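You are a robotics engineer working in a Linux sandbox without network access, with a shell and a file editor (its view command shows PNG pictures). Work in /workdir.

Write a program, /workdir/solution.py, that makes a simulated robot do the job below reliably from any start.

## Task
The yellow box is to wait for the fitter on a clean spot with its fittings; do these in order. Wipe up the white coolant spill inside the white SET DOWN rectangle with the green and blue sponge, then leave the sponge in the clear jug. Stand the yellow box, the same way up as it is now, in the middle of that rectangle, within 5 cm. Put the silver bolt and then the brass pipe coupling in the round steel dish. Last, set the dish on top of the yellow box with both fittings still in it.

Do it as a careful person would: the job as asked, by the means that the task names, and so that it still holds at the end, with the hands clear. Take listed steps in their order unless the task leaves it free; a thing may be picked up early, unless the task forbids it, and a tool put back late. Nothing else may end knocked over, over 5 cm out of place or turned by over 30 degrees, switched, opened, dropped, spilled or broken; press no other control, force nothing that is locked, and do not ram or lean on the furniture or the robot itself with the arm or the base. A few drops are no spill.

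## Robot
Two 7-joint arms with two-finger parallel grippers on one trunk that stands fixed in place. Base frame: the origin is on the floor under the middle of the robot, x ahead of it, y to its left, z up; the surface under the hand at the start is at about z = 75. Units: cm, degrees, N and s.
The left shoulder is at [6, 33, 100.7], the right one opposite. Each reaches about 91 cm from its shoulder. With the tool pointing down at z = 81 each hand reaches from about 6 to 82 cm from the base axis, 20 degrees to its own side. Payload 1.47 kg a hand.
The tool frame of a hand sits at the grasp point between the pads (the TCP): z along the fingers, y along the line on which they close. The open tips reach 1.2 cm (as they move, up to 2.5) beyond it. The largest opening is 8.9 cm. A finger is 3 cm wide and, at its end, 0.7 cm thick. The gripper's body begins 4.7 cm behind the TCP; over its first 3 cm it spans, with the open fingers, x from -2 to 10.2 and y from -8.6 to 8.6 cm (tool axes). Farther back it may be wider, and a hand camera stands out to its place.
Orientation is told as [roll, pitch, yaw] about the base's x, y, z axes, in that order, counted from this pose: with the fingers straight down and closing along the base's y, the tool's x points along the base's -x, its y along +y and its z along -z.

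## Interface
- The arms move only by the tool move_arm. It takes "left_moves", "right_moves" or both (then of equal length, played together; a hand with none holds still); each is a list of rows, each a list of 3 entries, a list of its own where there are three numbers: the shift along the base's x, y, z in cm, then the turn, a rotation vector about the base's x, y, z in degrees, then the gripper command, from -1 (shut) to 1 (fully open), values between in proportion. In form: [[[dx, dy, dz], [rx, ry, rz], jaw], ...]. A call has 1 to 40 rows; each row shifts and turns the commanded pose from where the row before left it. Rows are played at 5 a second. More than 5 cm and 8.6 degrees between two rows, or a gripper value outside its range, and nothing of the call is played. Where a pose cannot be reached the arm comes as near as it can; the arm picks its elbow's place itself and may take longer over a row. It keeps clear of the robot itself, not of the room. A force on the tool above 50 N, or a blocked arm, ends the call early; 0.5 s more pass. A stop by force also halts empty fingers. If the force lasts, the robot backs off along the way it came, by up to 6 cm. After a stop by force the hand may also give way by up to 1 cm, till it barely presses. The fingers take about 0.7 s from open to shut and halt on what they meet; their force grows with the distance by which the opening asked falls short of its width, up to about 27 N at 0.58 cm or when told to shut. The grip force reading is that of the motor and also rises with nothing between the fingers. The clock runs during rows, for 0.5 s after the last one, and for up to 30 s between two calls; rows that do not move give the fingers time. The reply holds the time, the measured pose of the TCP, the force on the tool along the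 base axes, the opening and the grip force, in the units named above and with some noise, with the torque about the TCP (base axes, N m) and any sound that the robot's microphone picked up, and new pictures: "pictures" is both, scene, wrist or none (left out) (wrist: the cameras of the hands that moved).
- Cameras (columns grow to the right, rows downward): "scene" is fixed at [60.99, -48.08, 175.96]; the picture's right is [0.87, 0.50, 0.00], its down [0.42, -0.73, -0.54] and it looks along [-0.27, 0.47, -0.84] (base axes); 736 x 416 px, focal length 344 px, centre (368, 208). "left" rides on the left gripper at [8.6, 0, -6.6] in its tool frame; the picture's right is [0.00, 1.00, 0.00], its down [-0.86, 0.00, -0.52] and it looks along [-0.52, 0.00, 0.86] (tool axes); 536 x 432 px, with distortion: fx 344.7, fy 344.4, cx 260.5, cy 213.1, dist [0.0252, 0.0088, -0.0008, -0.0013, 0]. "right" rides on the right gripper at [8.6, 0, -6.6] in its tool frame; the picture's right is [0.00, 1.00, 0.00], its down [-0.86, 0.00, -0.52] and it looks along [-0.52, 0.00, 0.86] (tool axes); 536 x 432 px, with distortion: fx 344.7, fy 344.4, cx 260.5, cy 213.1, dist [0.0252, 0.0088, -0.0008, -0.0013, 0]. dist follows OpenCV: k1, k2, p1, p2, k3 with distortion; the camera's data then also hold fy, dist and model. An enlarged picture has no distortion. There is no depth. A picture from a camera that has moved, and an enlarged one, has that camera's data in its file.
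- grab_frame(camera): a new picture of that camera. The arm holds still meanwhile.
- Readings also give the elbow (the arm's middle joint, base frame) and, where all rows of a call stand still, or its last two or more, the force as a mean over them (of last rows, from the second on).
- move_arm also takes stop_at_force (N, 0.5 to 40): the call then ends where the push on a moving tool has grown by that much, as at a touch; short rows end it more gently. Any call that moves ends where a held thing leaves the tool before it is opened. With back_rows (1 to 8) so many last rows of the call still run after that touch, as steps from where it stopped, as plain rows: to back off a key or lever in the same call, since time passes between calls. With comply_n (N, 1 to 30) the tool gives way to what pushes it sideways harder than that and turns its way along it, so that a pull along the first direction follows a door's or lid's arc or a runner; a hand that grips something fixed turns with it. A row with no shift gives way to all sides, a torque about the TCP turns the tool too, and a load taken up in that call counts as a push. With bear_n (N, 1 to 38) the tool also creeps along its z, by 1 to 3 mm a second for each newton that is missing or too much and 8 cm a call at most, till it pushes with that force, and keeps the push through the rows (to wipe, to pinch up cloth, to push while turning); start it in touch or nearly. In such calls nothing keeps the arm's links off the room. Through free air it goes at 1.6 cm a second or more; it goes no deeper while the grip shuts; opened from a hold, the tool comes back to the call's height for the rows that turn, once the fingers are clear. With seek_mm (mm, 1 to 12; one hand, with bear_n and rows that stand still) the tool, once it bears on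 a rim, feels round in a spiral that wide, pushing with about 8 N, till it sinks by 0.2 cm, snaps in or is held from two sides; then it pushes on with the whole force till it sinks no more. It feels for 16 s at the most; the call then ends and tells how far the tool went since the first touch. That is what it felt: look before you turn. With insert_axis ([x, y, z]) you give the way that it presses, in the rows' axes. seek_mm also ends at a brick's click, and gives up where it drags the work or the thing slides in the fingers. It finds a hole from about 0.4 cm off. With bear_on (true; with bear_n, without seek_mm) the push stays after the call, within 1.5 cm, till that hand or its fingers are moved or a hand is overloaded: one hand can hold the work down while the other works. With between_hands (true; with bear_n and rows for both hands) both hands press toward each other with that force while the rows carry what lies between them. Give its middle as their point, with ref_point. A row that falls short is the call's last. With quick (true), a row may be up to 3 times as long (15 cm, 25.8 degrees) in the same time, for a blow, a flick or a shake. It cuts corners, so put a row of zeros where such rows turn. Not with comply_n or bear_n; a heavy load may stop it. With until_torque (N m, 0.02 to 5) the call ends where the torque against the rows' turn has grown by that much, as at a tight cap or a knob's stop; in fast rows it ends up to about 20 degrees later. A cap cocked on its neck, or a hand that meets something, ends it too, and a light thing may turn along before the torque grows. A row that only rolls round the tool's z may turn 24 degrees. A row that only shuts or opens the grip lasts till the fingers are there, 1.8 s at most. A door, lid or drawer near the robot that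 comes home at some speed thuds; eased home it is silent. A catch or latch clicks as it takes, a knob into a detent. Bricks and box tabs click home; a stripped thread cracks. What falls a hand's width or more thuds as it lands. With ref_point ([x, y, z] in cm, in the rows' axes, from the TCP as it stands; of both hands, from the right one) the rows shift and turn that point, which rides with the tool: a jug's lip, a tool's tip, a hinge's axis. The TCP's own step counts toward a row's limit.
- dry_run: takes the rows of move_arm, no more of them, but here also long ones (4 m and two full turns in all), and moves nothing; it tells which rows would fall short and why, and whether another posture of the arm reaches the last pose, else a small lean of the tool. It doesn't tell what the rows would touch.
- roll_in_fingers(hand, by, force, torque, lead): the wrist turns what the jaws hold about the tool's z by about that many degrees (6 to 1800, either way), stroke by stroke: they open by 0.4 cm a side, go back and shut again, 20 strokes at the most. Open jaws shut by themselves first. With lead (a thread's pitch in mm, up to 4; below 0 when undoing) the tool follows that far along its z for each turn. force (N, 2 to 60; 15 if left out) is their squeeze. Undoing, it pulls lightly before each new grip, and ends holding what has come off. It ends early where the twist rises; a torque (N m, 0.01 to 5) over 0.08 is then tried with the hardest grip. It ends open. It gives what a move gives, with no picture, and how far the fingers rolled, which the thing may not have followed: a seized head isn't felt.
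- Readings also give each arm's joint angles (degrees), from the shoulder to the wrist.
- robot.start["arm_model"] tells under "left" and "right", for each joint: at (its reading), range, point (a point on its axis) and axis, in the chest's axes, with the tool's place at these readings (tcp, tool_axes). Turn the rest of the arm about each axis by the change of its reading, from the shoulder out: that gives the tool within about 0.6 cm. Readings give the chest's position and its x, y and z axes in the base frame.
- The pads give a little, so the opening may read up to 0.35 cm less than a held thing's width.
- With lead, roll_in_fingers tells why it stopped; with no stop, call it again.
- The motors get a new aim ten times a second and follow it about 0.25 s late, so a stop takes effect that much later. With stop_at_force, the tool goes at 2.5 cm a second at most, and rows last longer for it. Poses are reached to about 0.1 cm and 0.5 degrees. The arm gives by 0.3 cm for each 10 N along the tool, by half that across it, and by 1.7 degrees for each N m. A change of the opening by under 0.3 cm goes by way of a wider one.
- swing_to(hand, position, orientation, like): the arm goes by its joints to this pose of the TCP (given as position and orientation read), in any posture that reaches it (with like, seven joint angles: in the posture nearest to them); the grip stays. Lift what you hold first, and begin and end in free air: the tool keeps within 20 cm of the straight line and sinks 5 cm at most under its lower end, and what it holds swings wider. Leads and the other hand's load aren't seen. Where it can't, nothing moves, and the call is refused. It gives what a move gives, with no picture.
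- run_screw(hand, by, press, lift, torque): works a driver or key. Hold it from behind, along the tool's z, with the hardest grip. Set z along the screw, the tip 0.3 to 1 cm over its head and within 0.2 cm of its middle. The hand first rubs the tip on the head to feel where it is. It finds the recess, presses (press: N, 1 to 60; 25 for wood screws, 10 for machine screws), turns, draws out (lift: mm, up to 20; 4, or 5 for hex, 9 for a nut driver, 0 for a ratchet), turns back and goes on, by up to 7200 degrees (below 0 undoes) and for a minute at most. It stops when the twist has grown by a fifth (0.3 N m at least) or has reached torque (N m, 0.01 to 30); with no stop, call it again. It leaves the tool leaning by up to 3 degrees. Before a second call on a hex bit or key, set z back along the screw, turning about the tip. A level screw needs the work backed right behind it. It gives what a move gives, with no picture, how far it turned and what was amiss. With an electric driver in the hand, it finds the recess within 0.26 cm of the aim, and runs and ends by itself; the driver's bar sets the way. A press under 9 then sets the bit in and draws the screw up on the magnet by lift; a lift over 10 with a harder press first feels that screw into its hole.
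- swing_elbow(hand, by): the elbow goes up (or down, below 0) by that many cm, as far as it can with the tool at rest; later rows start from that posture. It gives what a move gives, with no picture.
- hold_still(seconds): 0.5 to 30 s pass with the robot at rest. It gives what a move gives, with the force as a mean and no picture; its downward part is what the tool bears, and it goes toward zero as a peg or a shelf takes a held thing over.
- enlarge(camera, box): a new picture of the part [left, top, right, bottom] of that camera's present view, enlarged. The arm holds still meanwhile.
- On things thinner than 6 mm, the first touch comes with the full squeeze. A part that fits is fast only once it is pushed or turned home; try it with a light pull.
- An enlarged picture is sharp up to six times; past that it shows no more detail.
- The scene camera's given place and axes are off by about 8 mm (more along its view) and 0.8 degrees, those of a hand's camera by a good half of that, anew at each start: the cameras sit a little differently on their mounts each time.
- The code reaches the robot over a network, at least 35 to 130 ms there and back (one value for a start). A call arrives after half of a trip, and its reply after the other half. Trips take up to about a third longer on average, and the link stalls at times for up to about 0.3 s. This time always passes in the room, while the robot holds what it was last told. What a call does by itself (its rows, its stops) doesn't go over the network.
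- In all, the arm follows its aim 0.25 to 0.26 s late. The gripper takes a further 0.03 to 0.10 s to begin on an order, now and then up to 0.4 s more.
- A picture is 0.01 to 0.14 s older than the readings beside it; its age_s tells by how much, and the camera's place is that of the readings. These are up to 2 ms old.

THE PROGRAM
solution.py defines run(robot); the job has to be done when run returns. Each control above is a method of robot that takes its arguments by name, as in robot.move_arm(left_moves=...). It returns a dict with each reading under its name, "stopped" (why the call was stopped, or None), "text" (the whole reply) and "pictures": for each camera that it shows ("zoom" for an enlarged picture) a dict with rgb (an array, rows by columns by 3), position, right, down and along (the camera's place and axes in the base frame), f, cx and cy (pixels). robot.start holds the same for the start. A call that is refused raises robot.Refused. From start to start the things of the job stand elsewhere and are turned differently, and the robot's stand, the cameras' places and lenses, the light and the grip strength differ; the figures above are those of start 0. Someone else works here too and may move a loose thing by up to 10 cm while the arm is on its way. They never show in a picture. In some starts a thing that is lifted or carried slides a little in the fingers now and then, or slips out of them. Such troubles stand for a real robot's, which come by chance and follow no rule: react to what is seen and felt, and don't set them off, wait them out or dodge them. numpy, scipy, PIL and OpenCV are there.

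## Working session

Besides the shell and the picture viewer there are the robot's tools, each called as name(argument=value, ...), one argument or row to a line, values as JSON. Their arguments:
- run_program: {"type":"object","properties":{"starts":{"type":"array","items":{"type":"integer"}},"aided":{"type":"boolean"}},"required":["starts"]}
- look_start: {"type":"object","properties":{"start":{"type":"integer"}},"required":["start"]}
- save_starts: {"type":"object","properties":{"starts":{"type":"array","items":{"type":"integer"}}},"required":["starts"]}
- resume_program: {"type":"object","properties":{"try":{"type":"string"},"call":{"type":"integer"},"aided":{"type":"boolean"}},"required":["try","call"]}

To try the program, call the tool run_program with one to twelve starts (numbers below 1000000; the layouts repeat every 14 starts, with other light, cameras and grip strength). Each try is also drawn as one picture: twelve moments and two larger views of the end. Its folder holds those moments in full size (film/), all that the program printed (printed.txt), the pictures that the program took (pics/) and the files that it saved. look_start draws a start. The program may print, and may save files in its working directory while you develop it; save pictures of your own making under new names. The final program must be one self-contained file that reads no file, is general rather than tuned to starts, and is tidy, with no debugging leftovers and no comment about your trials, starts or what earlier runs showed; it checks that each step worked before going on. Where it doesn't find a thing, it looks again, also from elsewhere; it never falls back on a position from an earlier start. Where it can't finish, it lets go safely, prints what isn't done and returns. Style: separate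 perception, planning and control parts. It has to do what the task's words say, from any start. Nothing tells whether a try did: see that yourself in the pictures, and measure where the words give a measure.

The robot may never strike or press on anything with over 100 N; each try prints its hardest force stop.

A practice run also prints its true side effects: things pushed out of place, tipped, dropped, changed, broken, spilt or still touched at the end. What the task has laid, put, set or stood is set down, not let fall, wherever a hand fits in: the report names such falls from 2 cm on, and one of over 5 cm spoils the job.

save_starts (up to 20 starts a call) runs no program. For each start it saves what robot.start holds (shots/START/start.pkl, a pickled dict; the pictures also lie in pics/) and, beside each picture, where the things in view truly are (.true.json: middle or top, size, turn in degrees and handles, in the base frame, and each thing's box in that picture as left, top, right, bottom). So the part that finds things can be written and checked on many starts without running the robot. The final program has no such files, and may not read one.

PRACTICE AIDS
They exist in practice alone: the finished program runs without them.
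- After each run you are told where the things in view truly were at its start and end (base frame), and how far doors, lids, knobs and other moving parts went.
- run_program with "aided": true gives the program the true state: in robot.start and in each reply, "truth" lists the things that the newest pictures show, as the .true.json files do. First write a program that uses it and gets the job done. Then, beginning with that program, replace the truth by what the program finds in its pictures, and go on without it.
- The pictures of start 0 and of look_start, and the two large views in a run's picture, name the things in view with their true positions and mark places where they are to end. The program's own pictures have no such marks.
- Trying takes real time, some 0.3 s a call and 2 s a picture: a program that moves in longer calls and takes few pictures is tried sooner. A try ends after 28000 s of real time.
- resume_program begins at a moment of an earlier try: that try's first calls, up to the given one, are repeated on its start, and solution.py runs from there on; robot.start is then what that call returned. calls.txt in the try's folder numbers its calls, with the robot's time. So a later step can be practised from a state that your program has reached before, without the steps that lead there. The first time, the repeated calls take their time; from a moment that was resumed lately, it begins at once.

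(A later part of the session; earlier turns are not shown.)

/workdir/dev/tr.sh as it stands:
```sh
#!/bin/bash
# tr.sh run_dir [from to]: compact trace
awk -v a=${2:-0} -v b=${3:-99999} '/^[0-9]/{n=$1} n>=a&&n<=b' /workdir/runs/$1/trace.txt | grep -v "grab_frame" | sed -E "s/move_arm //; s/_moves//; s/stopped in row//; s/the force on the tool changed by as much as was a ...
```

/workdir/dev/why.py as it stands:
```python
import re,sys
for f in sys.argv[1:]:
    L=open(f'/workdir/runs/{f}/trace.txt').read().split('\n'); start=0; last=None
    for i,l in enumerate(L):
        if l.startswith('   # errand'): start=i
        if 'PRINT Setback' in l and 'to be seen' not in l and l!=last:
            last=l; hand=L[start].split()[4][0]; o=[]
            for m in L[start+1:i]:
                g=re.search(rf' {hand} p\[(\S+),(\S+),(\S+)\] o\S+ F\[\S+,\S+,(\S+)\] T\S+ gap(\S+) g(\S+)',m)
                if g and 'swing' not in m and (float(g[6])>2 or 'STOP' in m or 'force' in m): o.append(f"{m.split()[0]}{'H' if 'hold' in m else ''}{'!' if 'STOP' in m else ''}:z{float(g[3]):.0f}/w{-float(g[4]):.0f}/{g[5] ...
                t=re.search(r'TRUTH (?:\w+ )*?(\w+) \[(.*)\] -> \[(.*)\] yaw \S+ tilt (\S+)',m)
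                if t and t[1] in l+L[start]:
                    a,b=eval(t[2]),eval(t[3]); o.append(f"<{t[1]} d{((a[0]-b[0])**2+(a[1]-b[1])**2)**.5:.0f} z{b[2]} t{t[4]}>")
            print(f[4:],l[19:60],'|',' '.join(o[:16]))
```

run_program(
  starts=[77,80,84,76,73,75],
  aided=true,
)

```text
start 77: the program ran to its end; ended at 576 s after 245 calls; force stops 0; side effects: none; picture: runs/020_start77/film.png
truly, at the start (base frame, cm): sponge middle [59.3, -2.5, 76.6]; measuring jug middle [30.0, 14.3, 82.2], turned -15.0 degrees; yellow box middle [52.0, -35.4, 85.8], turned 0.0 degrees; fixture table set-down area top [56.0, 12.0, 75.0], turned 180.0 degrees; bolt middle [48.1, -9.8, 75.9], turned 41.0 degrees; steel parts dish middle [32.3, -34.9, 77.1], turned -147.0 degrees; brass coupling middle [30.5, -20.1, 76.4], turned -3.0 degrees
truly, at the end (base frame, cm): sponge middle [28.6, 14.8, 80.1]; measuring jug middle [30.0, 14.3, 82.2], turned -15.0 degrees; yellow box middle [56.1, 11.9, 85.8], turned 8.0 degrees; bolt middle [59.0, 9.2, 98.9], turned 47.0 degrees; steel parts dish middle [56.7, 11.4, 98.7], turned -146.0 degrees; brass coupling middle [55.9, 13.0, 99.4], turned 28.0 degrees
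truly, parts that move: outer green start button slides from 0 (shut) to 4 (open) mm: -0 at the start, -0 to -0 on the way, -0 at the end; blue reset button slides from 0 (shut) to 4 (open) mm: -0 at the start, -0 to -0 on the way, -0 at the end; red emergency stop slides from 0 (shut) to 8 (open) mm: 0 at the start, 0 to 0 on the way, 0 at the end; power switch turns from 0 (shut) to 90 (open) degrees: 90 at the start, 90 to 90 on the way, 90 at the end
[245] The job is done.

start 80: the program ran to its end; ended at 697 s after 314 calls; force stops 0; side effects: none; picture: runs/020_start80/film.png
truly, at the start (base frame, cm): sponge middle [57.9, -4.5, 76.6]; measuring jug middle [29.8, 25.0, 82.2], turned 57.0 degrees; yellow box middle [52.0, -23.2, 85.8], turned 0.0 degrees; fixture table set-down area top [56.0, 22.0, 75.0], turned 180.0 degrees; bolt middle [48.2, 1.6, 75.9], turned 147.0 degrees; steel parts dish middle [29.4, -9.7, 77.1], turned -141.0 degrees; brass coupling middle [35.9, 8.9, 76.4], turned -39.0 degrees
truly, at the end (base frame, cm): sponge middle [29.1, 23.8, 80.1]; measuring jug middle [29.9, 25.0, 82.2], turned 57.0 degrees; yellow box middle [56.3, 21.9, 85.8], turned 0.0 degrees; bolt middle [54.1, 22.4, 98.9], turned 72.0 degrees; steel parts dish middle [57.0, 21.3, 98.7], turned 160.0 degrees; brass coupling middle [58.5, 22.2, 99.4], turned -90.0 degrees
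truly, parts that move: outer green start button slides from 0 (shut) to 4 (open) mm: -0 at the start, -0 to -0 on the way, -0 at the end; blue reset button slides from 0 (shut) to 4 (open) mm: -0 at the start, -0 to -0 on the way, -0 at the end; red emergency stop slides from 0 (shut) to 8 (open) mm: 0 at the start, 0 to 0 on the way, 0 at the end; power switch turns from 0 (shut) to 90 (open) degrees: 90 at the start, 90 to 90 on the way, 90 at the end
[193] Setback: the right arm stopped: stopped in row 3 (right hand): the held thing left the tool; the commanded pose is now the measured one.
[217] Setback: the right arm stopped: stopped in row 3 (right hand): the held thing left the tool; the commanded pose is now the measured one.
[314] The job is done.

start 84: the program ran to its end; ended at 608 s after 269 calls; force stops 0; side effects: none; picture: runs/020_start84/film.png
truly, at the start (base frame, cm): sponge middle [48.2, 9.2, 76.6]; measuring jug middle [44.0, 39.7, 82.2], turned 76.0 degrees; yellow box middle [57.0, -31.4, 85.8], turned 0.0 degrees; fixture table set-down area top [61.0, 12.0, 75.0], turned 180.0 degrees; bolt middle [35.6, 12.3, 75.9], turned -127.0 degrees; steel parts dish middle [32.4, -25.1, 77.1], turned 119.0 degrees; brass coupling middle [51.2, -6.2, 76.4], turned -65.0 degrees
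truly, at the end (base frame, cm): sponge middle [43.5, 38.3, 80.1]; measuring jug middle [43.9, 39.7, 82.2], turned 77.0 degrees; yellow box middle [61.3, 12.5, 85.8], turned 1.0 degrees; bolt middle [60.8, 8.6, 98.9], turned -21.0 degrees; steel parts dish middle [61.9, 11.8, 98.7], turned -140.0 degrees; brass coupling middle [62.9, 13.8, 99.4], turned 157.0 degrees
truly, parts that move: outer green start button slides from 0 (shut) to 4 (open) mm: -0 at the start, -0 to -0 on the way, -0 at the end; blue reset button slides from 0 (shut) to 4 (open) mm: -0 at the start, -0 to -0 on the way, -0 at the end; red emergency stop slides from 0 (shut) to 8 (open) mm: 0 at the start, 0 to 0 on the way, 0 at the end; power switch turns from 0 (shut) to 90 (open) degrees: 90 at the start, 90 to 90 on the way, 90 at the end; inner green start button slides from 0 (shut) to 4 (open) mm: -0 at the start, -0 to -0 on the way, -0 at the end
[172] Setback: the left arm stopped: stopped in row 3 (left hand): the held thing left the tool; the commanded pose is now the measured one.
[269] The job is done.

start 76: the program ran to its end; ended at 632 s after 270 calls; force stops 0; side effects: none; picture: runs/020_start76/film.png
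truly, at the start (base frame, cm): sponge middle [52.0, -6.1, 76.6]; measuring jug middle [43.0, 36.9, 82.2], turned 159.0 degrees; yellow box middle [57.0, -36.0, 85.8], turned 0.0 degrees; fixture table set-down area top [61.0, 12.0, 75.0], turned 180.0 degrees; bolt middle [42.9, -12.5, 75.9], turned -98.0 degrees; steel parts dish middle [33.1, -38.2, 77.1], turned -78.0 degrees; brass coupling middle [54.2, -15.3, 76.4], turned 16.0 degrees
truly, at the end (base frame, cm): sponge middle [44.5, 36.3, 80.1]; measuring jug middle [43.1, 36.9, 82.2], turned 159.0 degrees; yellow box middle [61.0, 12.1, 85.8], turned 0.0 degrees; bolt middle [61.4, 8.5, 98.9], turned 12.0 degrees; steel parts dish middle [61.5, 11.6, 98.7], turned 24.0 degrees; brass coupling middle [62.2, 12.9, 99.4], turned 172.0 degrees
truly, parts that move: outer green start button slides from 0 (shut) to 4 (open) mm: -0 at the start, -0 to -0 on the way, -0 at the end; blue reset button slides from 0 (shut) to 4 (open) mm: -0 at the start, -0 to -0 on the way, -0 at the end; red emergency stop slides from 0 (shut) to 8 (open) mm: 0 at the start, 0 to 0 on the way, 0 at the end; power switch turns from 0 (shut) to 90 (open) degrees: 90 at the start, 90 to 90 on the way, 90 at the end; inner green start button slides from 0 (shut) to 4 (open) mm: -0 at the start, -0 to -0 on the way, -0 at the end
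[92] Setback: the left arm stopped: stopped in row 6 (left hand): the held thing left the tool; the commanded pose is now the measured one.
[270] The job is done.

start 73: the program ran to its end; ended at 773 s after 334 calls; force stops 0; side effects: none; picture: runs/020_start73/film.png
truly, at the start (base frame, cm): sponge middle [50.3, 3.7, 76.6]; measuring jug middle [41.8, 24.0, 82.2], turned 132.0 degrees; yellow box middle [62.0, -32.8, 85.8], turned 0.0 degrees; fixture table set-down area top [66.0, 12.0, 75.0], turned 180.0 degrees; bolt middle [45.9, -13.3, 75.9], turned 125.0 degrees; steel parts dish middle [38.3, -28.3, 77.1], turned -116.0 degrees; brass coupling middle [35.6, 4.9, 76.4], turned 143.0 degrees
truly, at the end (base frame, cm): sponge middle [42.7, 22.9, 80.1]; measuring jug middle [41.7, 23.9, 82.2], turned 132.0 degrees; yellow box middle [66.1, 12.0, 85.8], turned 0.0 degrees; bolt middle [65.9, 8.5, 98.9], turned 170.0 degrees; steel parts dish middle [66.6, 11.6, 98.7], turned -76.0 degrees; brass coupling middle [68.4, 12.4, 99.4], turned -42.0 degrees
truly, parts that move: outer green start button slides from 0 (shut) to 4 (open) mm: -0 at the start, -0 to -0 on the way, -0 at the end; blue reset button slides from 0 (shut) to 4 (open) mm: -0 at the start, -0 to -0 on the way, -0 at the end; red emergency stop slides from 0 (shut) to 8 (open) mm: 0 at the start, 0 to 0 on the way, 0 at the end; power switch turns from 0 (shut) to 90 (open) degrees: 90 at the start, 90 to 90 on the way, 90 at the end
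[132] Setback: the fingers met something on the way to the sponge.
[167] Setback: the fingers met something on the way to the sponge.
[213] Setback: the bolt isn't where it was.
[266] Setback: the coupling isn't in the hand.
[334] The job is done.

start 75: the program ran to its end; ended at 637 s after 290 calls; force stops 0; side effects: none; picture: runs/020_start75/film.png
truly, at the start (base frame, cm): sponge middle [56.4, -9.0, 76.6]; measuring jug middle [31.2, 19.0, 82.2], turned -103.0 degrees; yellow box middle [57.0, -27.2, 85.8], turned 0.0 degrees; fixture table set-down area top [61.0, 22.0, 75.0], turned 180.0 degrees; bolt middle [28.5, -7.7, 75.9], turned 27.0 degrees; steel parts dish middle [31.7, -23.8, 77.1], turned 90.0 degrees; brass coupling middle [46.9, -6.1, 76.4], turned 84.0 degrees
truly, at the end (base frame, cm): sponge middle [31.5, 20.1, 80.1]; measuring jug middle [31.2, 18.9, 82.2], turned -103.0 degrees; yellow box middle [61.3, 21.9, 85.8], turned 1.0 degrees; bolt middle [60.0, 25.8, 98.9], turned 32.0 degrees; steel parts dish middle [61.8, 21.6, 98.7], turned 94.0 degrees; brass coupling middle [64.0, 21.6, 99.4], turned 73.0 degrees
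truly, parts that move: outer green start button slides from 0 (shut) to 4 (open) mm: -0 at the start, -0 to -0 on the way, -0 at the end; blue reset button slides from 0 (shut) to 4 (open) mm: -0 at the start, -0 to -0 on the way, -0 at the end; red emergency stop slides from 0 (shut) to 8 (open) mm: 0 at the start, 0 to 0 on the way, 0 at the end; power switch turns from 0 (shut) to 90 (open) degrees: 90 at the start, 90 to 90 on the way, 90 at the end
[167] Setback: the bolt isn't in the hand.
[251] Setback: the dish isn't in the hand.
[290] The job is done.
```

```bash
cd /workdir && cp dev/solution_clean_v1.py solution.py; for r in runs/020_start*; do echo $r; grep -E "errand|PRINT" $r/trace.txt | cut -c6-130 | sed -E 's/ +/ /g'; done; python3 dev/why.py $(cd runs; ls -d 020_start*) | cut -c1-380
```

```text
runs/020_start73
errand sponge wipe left [50.4 3.6 78.4] [ 34. 27. -0. 114. 0. 40. -104.]
errand sponge jug right [59.5 -6.4 77.8] [ 30. 32. 5. 122. -133. 45. 157.]
errand box lay right [ 58.7 -34.9 96.5] [-29. 5. 9. 146. 128. 70. 112.]
errand sponge lay left [42.7 22.7 84.8] [ 16. -6. -0. 145. 0. 41. -115.]
PRINT Setback: the fingers met something on the way to the sponge.
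errand sponge lay left [42.7 22.7 84.8] [ 16. -6. -0. 145. 0. 41. 65.]
PRINT Setback: the fingers met something on the way to the sponge.
errand box lay right [60.8 -4.6 96.5] [ 53. 25. -7. 117. -107. 74. -125.]
errand bolt dish right [ 45.4 -11.4 78.4] [ 48. 27. -6. 116. -33. 62. -54.]
PRINT Setback: the bolt isn't where it was.
errand bolt dish right [ 47.5 -14.6 78.4] [ 8. 31. 4. 109. 26. 69. -131.]
errand coupling dish left [35.5 5.6 78.6] [ 59. 5. -10. 151. 74. 9. -63.]
PRINT Setback: the coupling isn't in the hand.
errand coupling dish left [44.8 3.1 78.7] [42. 47. -0. 80. -7. 90. 6.]
errand dish box right [ 33.8 -22.6 79. ] [ 32. -11. -5. 164. -44. 30. 28.]
PRINT The job is done.
runs/020_start75
errand sponge drag right [56.3 -8.5 81.1] [ 32. 33. -2. 98. -14. 58. -52.]
errand sponge wipe left [56.4 -3.7 78.4] [ 36. 42. -0. 88. 0. 50. -143.]
errand sponge jug left [59. 8.6 77.8] [ -3. 42. 11. 106. 74. 58. -142.]
errand box lay right [ 53.6 -25.2 96.5] [ 45. 2. -10. 149. -114. 77. -116.]
errand box lay left [55.7 0.8 96.5] [ 61. 25. -7. 118. -100. 79. -126.]
errand bolt dish right [29.9 -6. 78.4] [ 49. 26. 0. 116. -1. 75. -165.]
PRINT Setback: the bolt isn't in the hand.
errand bolt dish right [29.1 -6.4 78.4] [ 53. 13. -1. 132. -6. 57. 20.]
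errand coupling dish right [47.3 -7. 78.6] [ 18. 21. 8. 124. 33. 40. 93.]
errand dish box right [ 30.3 -31. 79. ] [-10. -22. 5. 173. 41. 34. -31.]
PRINT Setback: the dish isn't in the hand.
errand dish box right [ 30.2 -30.8 79. ] [ -9. -22. 5. 174. 41. 34. -31.]
PRINT The job is done.
runs/020_start76
errand sponge wipe left [52. -6.1 78.4] [40. 38. -0. 94. 0. 47. 9.]
errand sponge jug left [54.7 -3.4 77.8] [-105. -59. 140. 128. 0. -57. 38.]
errand coupling lay left [ 54.1 -15.2 77.5] [ 45. 55. -0. 66. 0. 59. 152.]
PRINT Setback: the left arm stopped: stopped in row 6 (left hand): the held thing left the tool; the commanded pose is now th
errand coupling lay right [ 50.1 -15.3 77.5] [ 22. 19. 0. 127. -0. 33. -87.]
errand box lay right [ 53.6 -38. 96.5] [-40. -1. 10. 153. 120. 75. 114.]
errand box lay right [55.7 -5.6 96.5] [ 59. 19. -8. 126. -105. 77. -123.]
errand bolt dish right [ 42.5 -10.7 78.4] [ 50. 24. -5. 120. -32. 62. 162.]
errand coupling dish right [ 39.4 -21.2 78.7] [ 26. 23. -1. 119. -9. 73. 6.]
errand dish box right [ 35.7 -31.4 79. ] [ 17. -4. -5. 154. -25. 44. 53.]
PRINT The job is done.
runs/020_start77
errand bolt lay right [47.9 -9.9 77.6] [ 29. 20. 0. 127. -0. 34. -13.]
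errand sponge wipe right [59.3 -2.5 78.4] [ 39. 43. -4. 87. -21. 55. 112.]
errand sponge jug left [53.9 -1.9 77.8] [ 10. 39. 11. 111. 88. 52. -146.]
errand box lay right [ 48.7 -33.5 96.5] [ 37. -13. -13. 165. -126. 76. -114.]
errand box lay right [51. -4.8 96.5] [ 65. 21. -6. 124. -91. 87. -125.]
errand bolt dish right [ 37.6 -11. 78.4] [ 38. 2. -2. 153. 67. 16. -74.]
errand coupling dish right [ 30.6 -19.4 78.6] [ 43. -5. -5. 156. -22. 44. 59.]
errand dish box right [ 28.2 -41. 79. ] [-35. -24. 5. 175. 41. 35. -31.]
PRINT The job is done.
runs/020_start80
errand bolt lay right [48.3 1.5 77.6] [ 39. 30. 0. 111. -0. 40. 72.]
errand sponge drag right [57.9 -4. 81.1] [ 36. 38. -2. 89. -14. 60. -59.]
errand sponge wipe left [58.1 0.9 78.4] [ 32. 40. -0. 92. 0. 49. -136.]
errand sponge jug left [54.1 8.4 77.8] [ -2. 36. 10. 116. 78. 58. -148.]
errand box lay right [ 48.8 -21.3 96.5] [ 57. 0. -11. 152. -104. 83. -117.]
errand box lay left [51.4 1.6 96.5] [ 65. 31. -4. 109. -83. 94. -131.]
errand bolt dish right [ 32. -25. 78.4] [ 36. -10. -6. 164. -41. 38. 106.]
PRINT Setback: the right arm stopped: stopped in row 3 (right hand): the held thing left the tool; the commanded pose is now 
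errand bolt dish right [ 32. -25. 78.4] [ 36. -8. -6. 161. -35. 41. -69.]
PRINT Setback: the right arm stopped: stopped in row 3 (right hand): the held thing left the tool; the commanded pose is now 
errand bolt dish right [ 33.4 -26.6 78.4] [ 4. 1. 3. 149. 12. 52. -134.]
errand coupling dish left [36.9 7.4 78.7] [ 45. 31. -1. 108. -9. 78. 6.]
errand dish box right [ 35.4 -13.8 79. ] [ 19. 5. 6. 144. 24. 44. -49.]
PRINT The job is done.
runs/020_start84
errand coupling lay right [51.3 -6.2 77.7] [ 31. 26. 0. 116. -0. 38. 97.]
errand sponge wipe left [48.3 9.2 78.4] [ 29. 20. -0. 125. -0. 35. -94.]
errand sponge jug left [59.2 -1.7 77.8] [ 7. 46. 13. 99. 79. 52. -139.]
errand box lay right [ 53.7 -29.5 96.5] [ 37. -1. -11. 154. -122. 75. -114.]
errand box lay right [56.3 -3.7 96.5] [ 60. 27. -6. 114. -94. 84. -128.]
errand bolt dish left [36.1 11.3 78.4] [ 49. 12. -5. 136. -21. 50. 117.]
PRINT Setback: the left arm stopped: stopped in row 3 (left hand): the held thing left the tool; the commanded pose is now th
errand bolt dish left [36.8 14.4 78.4] [ 4. 5. 11. 150. 62. 42. -157.]
errand coupling dish right [41.6 0.1 78.7] [ 63. 27. -7. 117. -41. 54. 150.]
errand dish box right [ 36.5 -19. 79. ] [ 32. 7. -2. 140. -11. 51. 71.]
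PRINT The job is done.
start73  the fingers met something on the way to  | 125:z95/w1/8.86 129!:z86/w-2/5.69
start73  the bolt isn't where it was. | 210:z87/w-1/8.87
start73  the coupling isn't in the hand. | 255:z88/w-0/8.87 259:z79/w-0/5.3 <coupling d8 z76.4 t0> 260:z79/w1/0.0 261:z82/w1/0.0 262H:z82/w0/0.0 263H:z82/w-0/0.0 264:z107/w-0/0.0
start75  the bolt isn't in the hand. | 156:z87/w-1/8.86 160:z78/w-1/3.57 161!:z79/w-1/0.01 <bolt d0 z75.9 t0> 162:z81/w-0/0.01 163H:z81/w0/0.01 164H:z81/w0/0.01 165:z107/w0/0.01
start75  the dish isn't in the hand. | 238:z88/w-1/8.9 242:z79/w0/2.97 243:z79/w0/0.35 244:z82/w1/1.08 <dish d0 z77.9 t12> 245H:z82/w-0/0.35 <dish d1 z79.0 t2> 246H:z82/w-0/0.35 247!:z80/w0/0.35 <dish d0 z77.1 t0>
start76  the left arm stopped: stopped in row 6 ( | 80:z88/w1/8.86 84:z78/w0/7.61 85:z78/w-0/5.22 86:z80/w0/5.22 <coupling d0 z79.2 t0> 87H:z80/w1/5.22 88!:z80/w-0/0.0 <coupling d4 z76.4 t0> 89H:z80/w-1/0.0 90:z106/w-0/0.0
start80  the right arm stopped: stopped in row 3  | 182:z88/w0/8.87 186:z78/w-1/3.62 187:z78/w-1/0.86 <bolt d0 z75.9 t0> 188!:z80/w-0/0.03 189H:z80/w1/0.03
start84  the left arm stopped: stopped in row 3 ( | 161:z88/w-0/8.91 165:z78/w0/3.66 166:z79/w-6/0.01 <bolt d0 z75.9 t0> 167!:z80/w-1/0.01 168H:z80/w-0/0.01
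```

```bash
cd /workdir && md5sum solution.py && grep -E "# (scene|undone|errand|PRINT|again)|TRUTH (yellow|measuring)" runs/020_start73/trace.txt | cut -c4-250 | sed -n 6,30p; W=170 dev/tr.sh 020_start73 100 131
```

```text
be3492a1d76d75e06cc30ed18281362b  solution.py
# undone ['sponge', 'box', 'bolt', 'coupling', 'dish'] spill 0
# errand sponge jug right [59.5 -6.4 77.8] [  30.   32.    5.  122. -133.   45.  157.]
# again (last [64.1, -6.4]) sponge 1.00@[64.2,-6.3]
# again (last [42.8, 22.8]) jug 0.30@[42.8,22.9]
# scene box 0.97@[61.9,-32.9] sponge 0.83@[42.8,22.8] dish 0.59@[38.3,-28.4] /0.18@[48.8,-31.4] jug 0.33@[42.8,22.6] coupling 0.82@[35.8,4.7] /0.00@[30.3,-36.4] bolt 0.65@[46.0,-13.6] /0.21@[33.3,-29.2]
# undone ['box', 'bolt', 'coupling', 'dish'] spill 0
# errand box lay right [ 58.7 -34.9  96.5] [-29.   5.   9. 146. 128.  70. 112.]
   TRUTH yellow box [62.0, -32.8, 85.8] -> [61.8, -32.8, 87.3] yaw 0.0 tilt 1
   TRUTH yellow box [61.8, -32.7, 87.3] -> [64.2, -5.9, 87.3] yaw 8.0 tilt 1
   TRUTH yellow box [64.2, -5.9, 87.3] -> [64.3, -6.0, 85.8] yaw 8.0 tilt 0
# scene box 0.52@[64.4,-6.8] sponge 0.83@[42.8,22.8] dish 0.60@[38.3,-28.4] jug 0.33@[42.8,22.6] coupling 0.83@[35.9,4.7] /-0.00@[30.2,-36.4] bolt 0.66@[46.0,-13.6] /0.19@[33.6,-30.2]
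# scene box 0.60@[64.3,-6.1] sponge 0.92@[42.7,22.7] dish 0.60@[38.3,-28.4] /0.20@[63.3,-12.7] jug 0.37@[60.6,-14.1] coupling 0.85@[35.9,4.7] /0.00@[30.3,-36.4] bolt 0.71@[46.1,-13.5] /0.15@[33.5,-30.0]
# undone ['sponge', 'box', 'bolt', 'coupling', 'dish'] spill 0
# errand sponge lay left [42.7 22.7 84.8] [  16.   -6.   -0.  145.    0.   41. -115.]
# again (last [42.7, 22.7]) sponge 0.89@[42.7,22.6]
# PRINT Setback: the fingers met something on the way to the sponge.
# scene box 0.50@[64.5,-7.4] sponge 0.82@[42.8,22.8] dish 0.60@[38.3,-28.4] jug 0.32@[42.7,22.6] coupling 0.81@[35.9,4.7] /-0.00@[30.2,-36.4] bolt 0.66@[45.9,-13.4] /0.17@[33.5,-30.0]
# scene box 0.58@[64.3,-6.1] sponge 0.93@[42.7,22.7] dish 0.59@[38.3,-28.4] /0.21@[63.4,-12.7] jug 0.36@[60.5,-13.8] coupling 0.84@[35.8,4.6] /-0.00@[30.3,-36.4] bolt 0.73@[46.0,-13.6] /0.14@[33.5,-30.0]
# undone ['sponge', 'box', 'bolt', 'coupling', 'dish'] spill 0
# errand sponge lay left [42.7 22.7 84.8] [ 16.  -6.  -0. 145.   0.  41.  65.]
# again (last [42.7, 22.7]) sponge 0.89@[42.9,22.8]
# PRINT Setback: the fingers met something on the way to the sponge.
# scene box 0.64@[64.3,-6.1] sponge 0.82@[42.8,22.8] dish 0.59@[38.3,-28.4] /0.21@[63.4,-12.6] jug 0.31@[42.7,22.7] coupling 0.80@[35.8,4.7] /-0.00@[30.3,-36.4] bolt 0.72@[45.9,-13.4] /0.19@[33.4,-29.8]
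# undone ['box', 'bolt', 'coupling', 'dish'] spill 0
# errand box lay right [60.8 -4.6 96.5] [  53.   25.   -7.  117. -107.   74. -125.]
100 t242.7 swing_to  r p[46.1,-34.17,118.95] o[0.0,18.1,-30.0] F[-0.7,0.1,0.3] gap8.91 g0.0 q[-7,6,0,72,8,119,-154]
102 t247.2 swing_to  r p[50.07,-14.23,113.01] o[0.2,20.2,-179.8] F[0.5,0.2,0.1] gap8.91 g0.0 q[26,-14,0,111,-10,65,30]
104 t250.1 swing_to  r p[30.0,-37.03,124.72] o[0.1,0.0,-120.0] F[0.5,-0.1,0.0] gap8.91 g0.1 q[-10,-32,0,98,0,114,-70]
   # scene box 0.52@[64.4,-6.8] sponge 0.83@[42.8,22.8] dish 0.60@[38.3,-28.4] jug 0.33@[42.8,22.6] coupling 0.83@[35.9,4.7] /-0.00@[30.2,-36.4] bolt 0.66@[46.0,-13.6] /0
105 t255.5 swing_to  l p[42.02,21.75,111.04] o[0.0,20.0,90.0] F[0.3,0.2,0.2] gap8.86 g0.0 q[3,-22,1,118,20,83,-88]
107 t260.2 swing_to  l p[48.12,5.79,110.97] o[0.1,19.9,-119.8] F[0.1,-0.1,0.0] gap8.86 g0.1 q[44,7,-2,86,-19,91,103]
109 t264.5 swing_to  l p[30.04,37.03,124.73] o[-0.2,0.0,120.2] F[-0.1,0.1,-0.3] gap8.86 g0.1 q[-10,-32,0,98,0,114,-70]
110 t265.9 swing_to  r p[44.13,-40.24,111.0] o[-0.4,20.0,-119.9] F[0.4,-0.5,-0.4] gap8.91 g0.0 q[-25,-21,2,117,21,82,-86]
112 t271.3 swing_to  r p[44.12,-12.16,111.02] o[-0.3,20.1,70.0] F[-0.5,0.4,-0.5] gap8.91 g0.1 q[34,6,2,85,-12,105,144]
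114 t276.4 swing_to  r p[29.96,-37.02,124.72] o[-0.1,0.0,-120.1] F[-0.3,-0.2,-0.4] gap8.91 g0.0 q[-10,-32,0,98,0,114,-70]
115 t277.9 swing_to  r p[39.3,-22.48,108.41] o[-0.2,4.8,-99.8] F[-1.2,0.0,0.2] gap8.91 g0.1 q[14,-27,0,124,5,81,-67]
117 t280.6 swing_to  r p[43.93,-30.43,108.51] o[0.0,4.9,159.9] F[1.1,-0.4,0.3] gap8.91 g0.1 q[4,-23,1,121,-2,77,25]
119 t283.4 swing_to  r p[29.95,-36.98,124.69] o[-0.1,0.2,-120.0] F[-0.3,-0.4,-0.3] gap8.91 g0.0 q[-10,-33,0,98,0,114,-70]
   # scene box 0.60@[64.3,-6.1] sponge 0.92@[42.7,22.7] dish 0.60@[38.3,-28.4] /0.20@[63.3,-12.7] jug 0.37@[60.6,-14.1] coupling 0.85@[35.9,4.7] /0.00@[30.3,-36.4] bolt 0
120 t291.2 swing_to  r p[61.65,-8.26,108.6] o[0.2,4.8,-100.1] F[-0.7,0.1,0.0] gap8.91 g0.0 q[22,27,0,62,4,88,-57]
122 t293.5 swing_to  r p[29.97,-37.1,124.83] o[-0.1,0.0,-120.1] F[0.7,-0.6,-0.1] gap8.91 g0.0 q[-10,-32,0,98,0,115,-70]
   # undone ['sponge', 'box', 'bolt', 'coupling', 'dish'] spill 0
   # errand sponge lay left [42.7 22.7 84.8] [  16.   -6.   -0.  145.    0.   41. -115.]
124 t296.9 swing_to  l p[42.71,22.64,106.01] o[0.3,-0.1,49.4] F[0.2,-0.7,0.8] gap8.86 g0.0 q[16,-19,0,121,0,78,-115]
125 t301.9 {'left': 3, F: 8.0} l p[42.43,22.78,95.04] o[0.2,0.0,49.5] F[0.5,-0.3,-1.3] gap8.86 g0.1 q[16,-16,0,137,0,60,-115]
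   # again (last [42.7, 22.7]) sponge 0.89@[42.7,22.6]
127 t303.7 {'left': 4} l p[42.43,22.78,95.06] o[0.1,0.0,49.5] F[-0.5,-0.1,-0.7] gap5.69 g0.1 q[16,-16,0,137,0,60,-115]
128 t304.5 {'left': 1} l p[42.55,22.68,94.94] o[0.1,0.0,49.5] F[-0.1,-0.2,-0.2] gap5.69 g0.1 q[16,-16,0,136,0,60,-115]
129 t309.6 {'left': 26, F: 5.0} l p[42.79,22.57,86.06] o[0.3,0.0,49.6] F[0.3,-1.3,1.5] gap5.69 g0.0 q[16,-7,0,144,0,44,-114] STOP  23: TOUCH
130 t311.6 {'left': 7} l p[42.77,22.7,105.98] o[-0.2,0.1,49.0] F[0.6,0.0,0.1] gap5.69 g0.2 q[16,-19,0,121,0,78,-115]
131 t313.5 {'left': 4} l p[42.8,22.71,106.02] o[-0.2,0.0,49.0] F[1.2,0.4,0.6] gap8.85 g0.1 q[16,-19,-1,121,0,78,-115]
```

```bash
cd /workdir && md5sum solution.py dev/solution_clean_v1.py && wc -l src/* && ls dev && cat dev/mk.sh && cat dev/ed.py
```

```text
be3492a1d76d75e06cc30ed18281362b  solution.py
be3492a1d76d75e06cc30ed18281362b  dev/solution_clean_v1.py
   58 src/00_head.py
  172 src/10_geometry.py
  128 src/20_views.py
   98 src/21_area.py
  151 src/22_things.py
  153 src/23_scene.py
  206 src/30_paths.py
  198 src/40_errands.py
  269 src/41_task.py
  118 src/50_control.py
  110 src/51_lookout.py
  153 src/52_worker.py
  100 src/60_job.py
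 1914 total
21_area_old.py
calib.py
calibstress.py
dishdata.py
dishstat.py
e1.py
e2.py
e3.py
e4.py
e5.py
e6.py
e7.py
e8.py
e9.py
ed.py
force.py
grid.py
hook.py
kin.py
layouts.pkl
load.py
mk.sh
mont.py
plantest.py
randplan.py
realplan.py
replay.py
solution_clean_v1.py
spillsheet.py
spy.py
src_before_tidy
src_v1
surv.py
tr.sh
why.py
xlib.py
#!/bin/bash
# mk.sh [extra files]: builds solution.py
cd /workdir
python3 - src/*.py "$@" <<'PY'
import sys
open('solution.py','w').write('\n\n\n'.join(open(f).read().strip('\n') for f in sys.argv[1:])+'\n')
PY
python3 -m py_compile solution.py && wc -l solution.py
def sub(f,a,b,n=1):
    f='/workdir/src/'+f if '/' not in f else f
    s=open(f).read(); assert s.count(a)>=1,(f,a); assert n==0 or s.count(a)==n,(f,a,s.count(a)); open(f,'w').write(s.replace(a,b))
def between(f,a,b,new):
    """replaces from the start of a up to (not including) b; b=None: to the end"""
    f='/workdir/src/'+f if '/' not in f else f
    s=open(f).read(); assert s.count(a)==1,(f,a,s.count(a)); i=s.index(a); j=len(s) if b is None else s.index(b,i+1)
    open(f,'w').write(s[:i]+new+s[j:])
```

```bash
cd /workdir && cat src/22_things.py src/23_scene.py
```

```text
# ======================================================================================================
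# Perception: the things
# ======================================================================================================

def edge_field(view, chart, height):
    """How much of an edge there is at each cell, as the cosine and sine of twice its normal's angle."""
    light, seen = view.sample(view.light, chart.points(height))
    along_y, along_x = np.gradient(light, chart.cell)
    scale = seen / (along_x ** 2 + along_y ** 2 + 0.2 ** 2)
    return np.array([(along_x ** 2 - along_y ** 2) * scale, 2 * along_x * along_y * scale, seen])


def find_round(name, views, chart):
    """The pose of the jug or the dish by its circular edges, and how well these match."""
    x, y = chart.stencil(SIZE[name][0] / 2 + 1.0)
    twice = 2 * np.arctan2(y, x)
    match = weight = 0.0
    for radius, height in RINGS[name]:
        band = np.exp(-0.5 * ((np.hypot(x, y) - radius) / 0.14) ** 2)
        band /= band.sum()
        cosine, sine, seen = sum(edge_field(view, chart, height) for view in views)
        match = match + correlate(cosine, band * np.cos(twice)) + correlate(sine, band * np.sin(twice))
        weight = weight + correlate(seen, band)
    scores = match / (np.maximum(weight, 0.8 * len(RINGS[name])) + 0.3)
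    return Pose.upright(chart.peak(scores)), float(scores.max())


def turned_to_handle(jug, views):
    """The jug's pose, turned till the straight edges of its handle and spout match."""
    chart, yaws = Chart(Pose.upright(jug.p), (22.0, 22.0), 0.1), np.arange(0.0, 360.0, 2.0)
    spin, scores = np.exp(1j * np.radians(yaws))[:, None], 0.0
    for start, end, height in JUG_EDGES:
        start, end = complex(*start), complex(*end)
        cosine, sine, seen = ndimage.gaussian_filter(sum(edge_field(view, chart, height) for view in views), (0, 1, 1))
        cells = spin * np.linspace(start, end, 30) / chart.cell + len(seen) // 2 * (1 + 1j)
        edges = ((cosine + 1j * sine) / (seen + 0.5))[np.rint(cells.imag).astype(int), np.rint(cells.real).astype(int)]
        match = -(edges / (spin * (end - start) / abs(end - start)) ** 2).real.mean(axis=1)
        scores = scores + np.sqrt(np.maximum(ndimage.gaussian_filter1d(match, 0.7, mode="wrap") + 0.05, 0.0))
    return Pose.upright(jug.p, yaws[np.argmax(scores)])


def colour_mask(name, view):
    green, blue = view.tints
    if name == "sponge":
        return green + 0.3 * blue > 0.24
    return (view.rgb[..., :2].min(axis=2) - view.rgb[..., 2] > 45) & (green - blue > 0.25)


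def colour_patches(name, view, chart):
    """The patches of the thing's colour over the chart, the largest first: area, middle and pixels of true outline."""
    mask = (colour_mask(name, view) & (view.seen > 0)).astype(np.uint8)
    mask = cv2.morphologyEx(mask, cv2.MORPH_OPEN, np.ones((3, 3), np.uint8))
    inside = cv2.erode(view.seen, np.ones((7, 7), np.uint8))
    patches = []
    for contour in cv2.findContours(mask, cv2.RETR_EXTERNAL, cv2.CHAIN_APPROX_NONE)[0]:
        moments = cv2.moments(contour)
        if moments["m00"] < 200:
            continue
        centroid = np.array([moments["m10"], moments["m01"]]) / moments["m00"]
        middle = view.on_plane(centroid, chart.pose.p[2] + SIZE[name][2] / 2)
        if np.all(np.abs(chart.pose.to_local(middle)[:2]) < np.array(chart.size) / 2):
            outline = contour[::3, 0]
            patches.append((moments["m00"] * (view.camera.to_local(middle)[2] / view.lens[0, 0]) ** 2, middle,
                            outline[inside[outline[:, 1], outline[:, 0]] > 0].astype(float)))
    return sorted(patches, key=lambda patch: -patch[0])


def colour_has_spread(name, before, after, body):
    """Whether the thing's colour shows beside its body where an earlier view had neither it nor glare."""
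    near = after.without([body.hull(12.0)]).seen < after.without([body.hull(0.5)]).seen
    unknown = (before.seen == 0) | (before.rgb[..., :2].min(axis=2) > 225)
    was = cv2.dilate((colour_mask(name, before) | unknown).astype(np.uint8), np.ones((5, 5), np.uint8))
    fresh = (colour_mask(name, after) & near & (was == 0)).astype(np.uint8)
    return cv2.morphologyEx(fresh, cv2.MORPH_OPEN, np.ones((3, 3), np.uint8)).sum() > 80


def beyond_outline(view, body, pixels):
    """How far, in cm at the body's distance, the pixels lie outside the outline of a convex body."""
    hull = view.project(body)
    hull = hull[cv2.convexHull(hull.astype(np.float32), returnPoints=False).ravel()]
    normals = (np.roll(hull, -1, axis=0) - hull)[:, ::-1] * (1.0, -1.0)
    normals /= np.linalg.norm(normals, axis=1, keepdims=True)
    outside = (pixels @ normals.T - (hull * normals).sum(axis=1)).max(axis=1)
    return outside * view.camera.to_local(body.mean(axis=0))[2] / view.lens[0, 0]


def box_parts():
    """The box as convex parts: its body, and the side walls that stand out at the open side."""
    x, y, z = np.array(SIZE["box"]) * (0.5, 0.5, 1.0)
    return [corners_between((BOX_LIP_X, -y, 0.0), (x, y, z)),
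            *(corners_between((-x, side * y, 0.0), (x, side * (y - 0.2), z)) for side in (-1, 1))]


def find_cuboid(name, views, chart, size, near=None):
    """The pose of the sponge or the box by its coloured outline, and the share of that outline which fits."""
    patches = [(view, *patch) for view in views for patch in colour_patches(name, view, chart)[:1]]
    patches = [patch for patch in patches if patch[1] > 0.15 * size[0] * size[1] and len(patch[3]) > 20]
    if not patches:
        return None, 0.0
    parts = box_parts() if name == "box" else [Block(NO_CORRECTION, *standing(size)).hull(-0.1)]

    def misfit(values, guess):
        pose = Pose.upright((*values[:2], chart.pose.p[2]), values[2])
        errors = [np.min([beyond_outline(view, pose.to_world(part), outline) for part in parts], axis=0)
                  for view, _, _, outline in patches]
        return np.concatenate([(values - guess) * (0.2, 0.2, 0.02), *errors])

    def fit(guess, loss, scale):
        return optimize.least_squares(misfit, guess, args=(np.array(guess),), loss=loss, f_scale=scale,
                                      x_scale=(1.0, 1.0, 10.0), max_nfev=30)

    middle = max(patches, key=lambda patch: patch[1])[2]
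    guesses = [(*near.p[:2], near.yaw)] if near else [(*middle[:2], yaw) for yaw in (-60.0, 0.0, 60.0)]
    rough = min((fit(guess, "soft_l1", 0.3) for guess in guesses), key=lambda result: result.cost)
    exact = fit(rough.x, "cauchy", 0.15)
    pose = Pose.upright((*exact.x[:2], chart.pose.p[2]), wrap(exact.x[2], 180.0))
    return pose, float(np.mean(np.abs(exact.fun) < 0.4))


def find_fitting(name, views, chart, allowed):
    """The pose of the bolt (a bar of sharp detail) or the coupling (of brass) on the allowed cells, and the match."""
    length, width, height = SIZE[name]
    detail = brass = weight = 0.0
    for view in views:
        points = chart.points(height / 2)
        light, seen = view.sample(view.light, points)
        seen = seen & allowed
        detail = detail + seen * np.clip(np.hypot(*np.gradient(light, chart.cell)) - 0.25, 0.0, 0.6) / 0.6
        brass = brass + seen * np.clip((-view.sample(view.tints[1], points)[0] - 0.15) / 0.2, 0.0, 1.0)
        weight = weight + seen
    detail, brass, weight = detail / np.maximum(weight, 1), brass / np.maximum(weight, 1), np.minimum(weight, 1)
    x, y = chart.stencil(length / 2 + 2.0)
    yaws, found = np.arange(0.0, 180.0, 10.0), []
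    for yaw in yaws:
        along, across = x * direction(yaw)[0] + y * direction(yaw)[1], y * direction(yaw)[0] - x * direction(yaw)[1]
        off = np.maximum(np.abs(along) - length / 2, np.abs(across) - width / 2)
        on, beside = np.clip(0.5 - off / chart.cell, 0.0, 1.0), (off > 0.5) & (off < 1.5)
        if name == "bolt":
            halves = [mean_under(on * (side * across > 0.15), detail - brass, weight, 0.6) for side in (-1, 1)]
            scores = np.minimum(*halves) - mean_under(beside, detail, weight, 0.2)
            scores -= 0.6 * mean_under(beside & (np.abs(across) < width), detail, weight, 0.2)
        else:
            scores = mean_under(on, brass, weight, 0.6) - 0.5 * mean_under(beside, brass, weight, 0.2)
            scores *= np.minimum(mean_under(on, detail, weight, 0.2) / 0.35, 1.0)
        found.append((scores.max(), chart.peak(scores)))
    best = int(np.argmax([score for score, _ in found]))
    before, score, after = (found[(best + step) % len(yaws)][0] for step in (-1, 0, 1))
    yaw = yaws[best] + 10.0 * (after - before) / (2 * (2 * score - before - after) + 1e-9)
    return Pose.upright(found[best][1], chart.pose.yaw + yaw), float(score)


# ======================================================================================================
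# Perception: the whole scene
# ======================================================================================================

# The least match for each thing, in the order in which they are looked for.
SURE = {"box": 0.55, "sponge": 0.6, "dish": 0.33, "jug": 0.25, "coupling": 0.3, "bolt": 0.42}
SPONGE_SIZES = tuple(tuple(SIZE["sponge"][i] for i in order) for order in ((0, 1, 2), (0, 2, 1), (1, 2, 0)))
HOLDERS = {"sponge": "jug", "bolt": "dish", "coupling": "dish", "dish": "box"}


@dataclass(frozen=True, eq=False)
class Thing:
    """A thing as it lies; stowed tells that it is in or on its holder."""
    name: str
    pose: Pose
    size: tuple
    stowed: bool = False

    @property
    def bodies(self):
        if self.name not in RINGS:
            return [Block(self.pose, *standing(self.size))]
        parts = (JUG_HANDLE, JUG_SPOUT) if self.name == "jug" else ()
        return [Drum(self.pose.p, self.size[0] / 2, self.size[2]), *(Block(self.pose, *part) for part in parts)]


@dataclass(frozen=True, eq=False)
class Scene:
    area: Pose
    things: dict

    def __getitem__(self, name):
        if name not in self.things:
            raise Setback(f"the {name} isn't to be seen")
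        return self.things[name]

    def with_thing(self, thing):
        return replace(self, things={**self.things, thing.name: thing})

    @property
    def equipment(self):
        return [Block(self.area, *corners) for corners in EQUIPMENT.values()]

    def bodies(self, *but):
        """The bodies of the things, but for those named."""
        return [body for name, thing in self.things.items() if name not in but for body in thing.bodies]

    def contents(self, holder):
        return [name for name, thing in self.things.items() if thing.stowed and HOLDERS[name] == holder]

    def on_worktop(self, points, margin):
        """Whether the points lie over the part of the bench that has no equipment."""
        local = self.area.to_local(points)[..., :2]
        within = np.all((local > np.add(WORKTOP[0], margin)) & (local < np.subtract(WORKTOP[1], margin)), axis=-1)
        return within & (Block(self.area, *EQUIPMENT["control box"]).distance(points) > margin + 2.0)

    def worktop_chart(self):
        low, high = np.array(WORKTOP)
        return Chart(self.area @ Pose.upright((*(low + high) / 2, 0.0)), tuple(high - low), 0.2)

    def hiding(self, views, *but):
        """The views, blind to the things, but for those named."""
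        return [view.without([body.hull(0.6) for body in self.bodies(*but)]) for view in views]


def find_on_bench(name, views, scene, chart, near=None):
    """The best match for a thing that stands on the bench within the chart, as (match, thing)."""
    if name in ("box", "sponge"):
        if name == "sponge" and "box" in scene.things:
            views = [view.without([scene["box"].bodies[0].hull(0.3)]) for view in views]
        sizes = [near.size] if near else SPONGE_SIZES if name == "sponge" else [SIZE[name]]
        fits = [(*find_cuboid(name, views, chart, size, near and near.pose), size) for size in sizes]
        pose, match, size = max(fits, key=lambda fit: fit[1] + 0.1 * (fit[2] == SIZE[name]))
        return match, Thing(name, pose, size)
    mates = [other for other, holder in HOLDERS.items() if holder == name] + [near and near.stowed and HOLDERS[name]]
    views = [view.without(area_markings(scene.area)) for view in scene.hiding(views, name, *mates)]
    if name in RINGS:
        pose, match = find_round(name, views, chart)
    else:
        pose, match = find_fitting(name, views, chart, scene.on_worktop(chart.points(), 0.4))
    return match, Thing(name, pose, SIZE[name])


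def find_stowed(name, views, scene):
    """The best match for a thing in or on its holder, as (match, thing)."""
    holder = scene.things.get(HOLDERS.get(name))
    if holder is None or name == "sponge":
        return 0.0, None
    if name == "dish":
        pose, match = find_round(name, views, Chart(holder.pose.raised(holder.size[2]), (30.0, 36.0), 0.15))
    else:
        chart = Chart(holder.pose.raised(DISH_FLOOR), (16.0, 16.0), 0.12)
        views = scene.hiding(views, name, "dish", *(["box"] if holder.stowed else []))
        pose, match = find_fitting(name, views, chart, np.linalg.norm(chart.local, axis=2) < 5.6)
    return match, Thing(name, pose, SIZE[name], True)


def share_in_jug(views, jug):
    """The share of the sponge's outline that lies within the jug's, in the worst of at least two views."""
    hull, chart, shares = jug.bodies[0].hull(), Chart(jug.pose, (40.0, 40.0), 1.0), []
    for view in views:
        outlines = [outline for _, _, outline in colour_patches("sponge", view, chart) if len(outline) > 10]
        if outlines:
            shares.append(max(np.mean(beyond_outline(view, hull, outline) < 0.3) for outline in outlines))
    shares = [share for share in shares if share > 0.1]
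    return float(min(shares)) if len(shares) >= 2 else 0.0


def find_thing(name, views, scene, before):
    """The best of the matches that are sure enough, as (match, thing). Less will do where the thing was last put."""
    last = before.things.get(name)
    found = [(*find_on_bench(name, views, scene, scene.worktop_chart()), SURE[name]),
             (*find_stowed(name, views, scene), SURE[name] * (0.6 if last and last.stowed else 1.0))]
    sure = [(match, thing) for match, thing, least in found if match > least]
    match, thing = max(sure, key=lambda pair: pair[0], default=(0.0, None))
    if name == "jug" and last and (thing is None or level_distance(thing.pose.p, last.pose.p) < 0.5):
        return match, last
    return match, thing


def sponge_is_in(jug, views, sponge, match, last):
    """Whether the sponge is in the jug, given its best match as a thing on the bench and how it was last known."""
    if sponge and sponge.bodies[0].distance(jug.pose.p) < 3.0:
        return True
    return match < 0.8 and ((last and last.stowed) or share_in_jug(views, jug) > 0.9)


def read_scene(views, before):
    """All things that the views show for sure. A jug that hasn't moved keeps the turn that it had before."""
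    scene, matches = Scene(before.area, {}), {}
    for name in SURE:
        matches[name], thing = find_thing(name, views, scene, before)
        if thing is None:
            continue
        scene = scene.with_thing(thing)
        if name == "jug" and sponge_is_in(thing, views, scene.things.get("sponge"), matches["sponge"],
                                          before.things.get("sponge")):
            scene = scene.with_thing(Thing("sponge", thing.pose, (2.0, 2.0, SIZE["sponge"][0]), True))
    return scene


def find_again(name, views, scene):
    """The thing midway between its last place and where the views show it, if these agree; else None."""
    last = scene[name]
    span = 60.0 if name == "sponge" else last.size[0] + 10.0
    match, thing = find_on_bench(name, views, scene, Chart(last.pose, (span, span), 0.12), last)
    if match < 0.5 * SURE[name] or level_distance(thing.pose.p, last.pose.p) > 1.2:
        return None
    turned = 0.0 if name in RINGS else wrap(thing.pose.yaw - last.pose.yaw, 180.0)
    midway = Pose.upright((thing.pose.p + last.pose.p) / 2, last.pose.yaw + turned / 2)
    return replace(last, pose=midway) if abs(turned) < 25.0 else None
```

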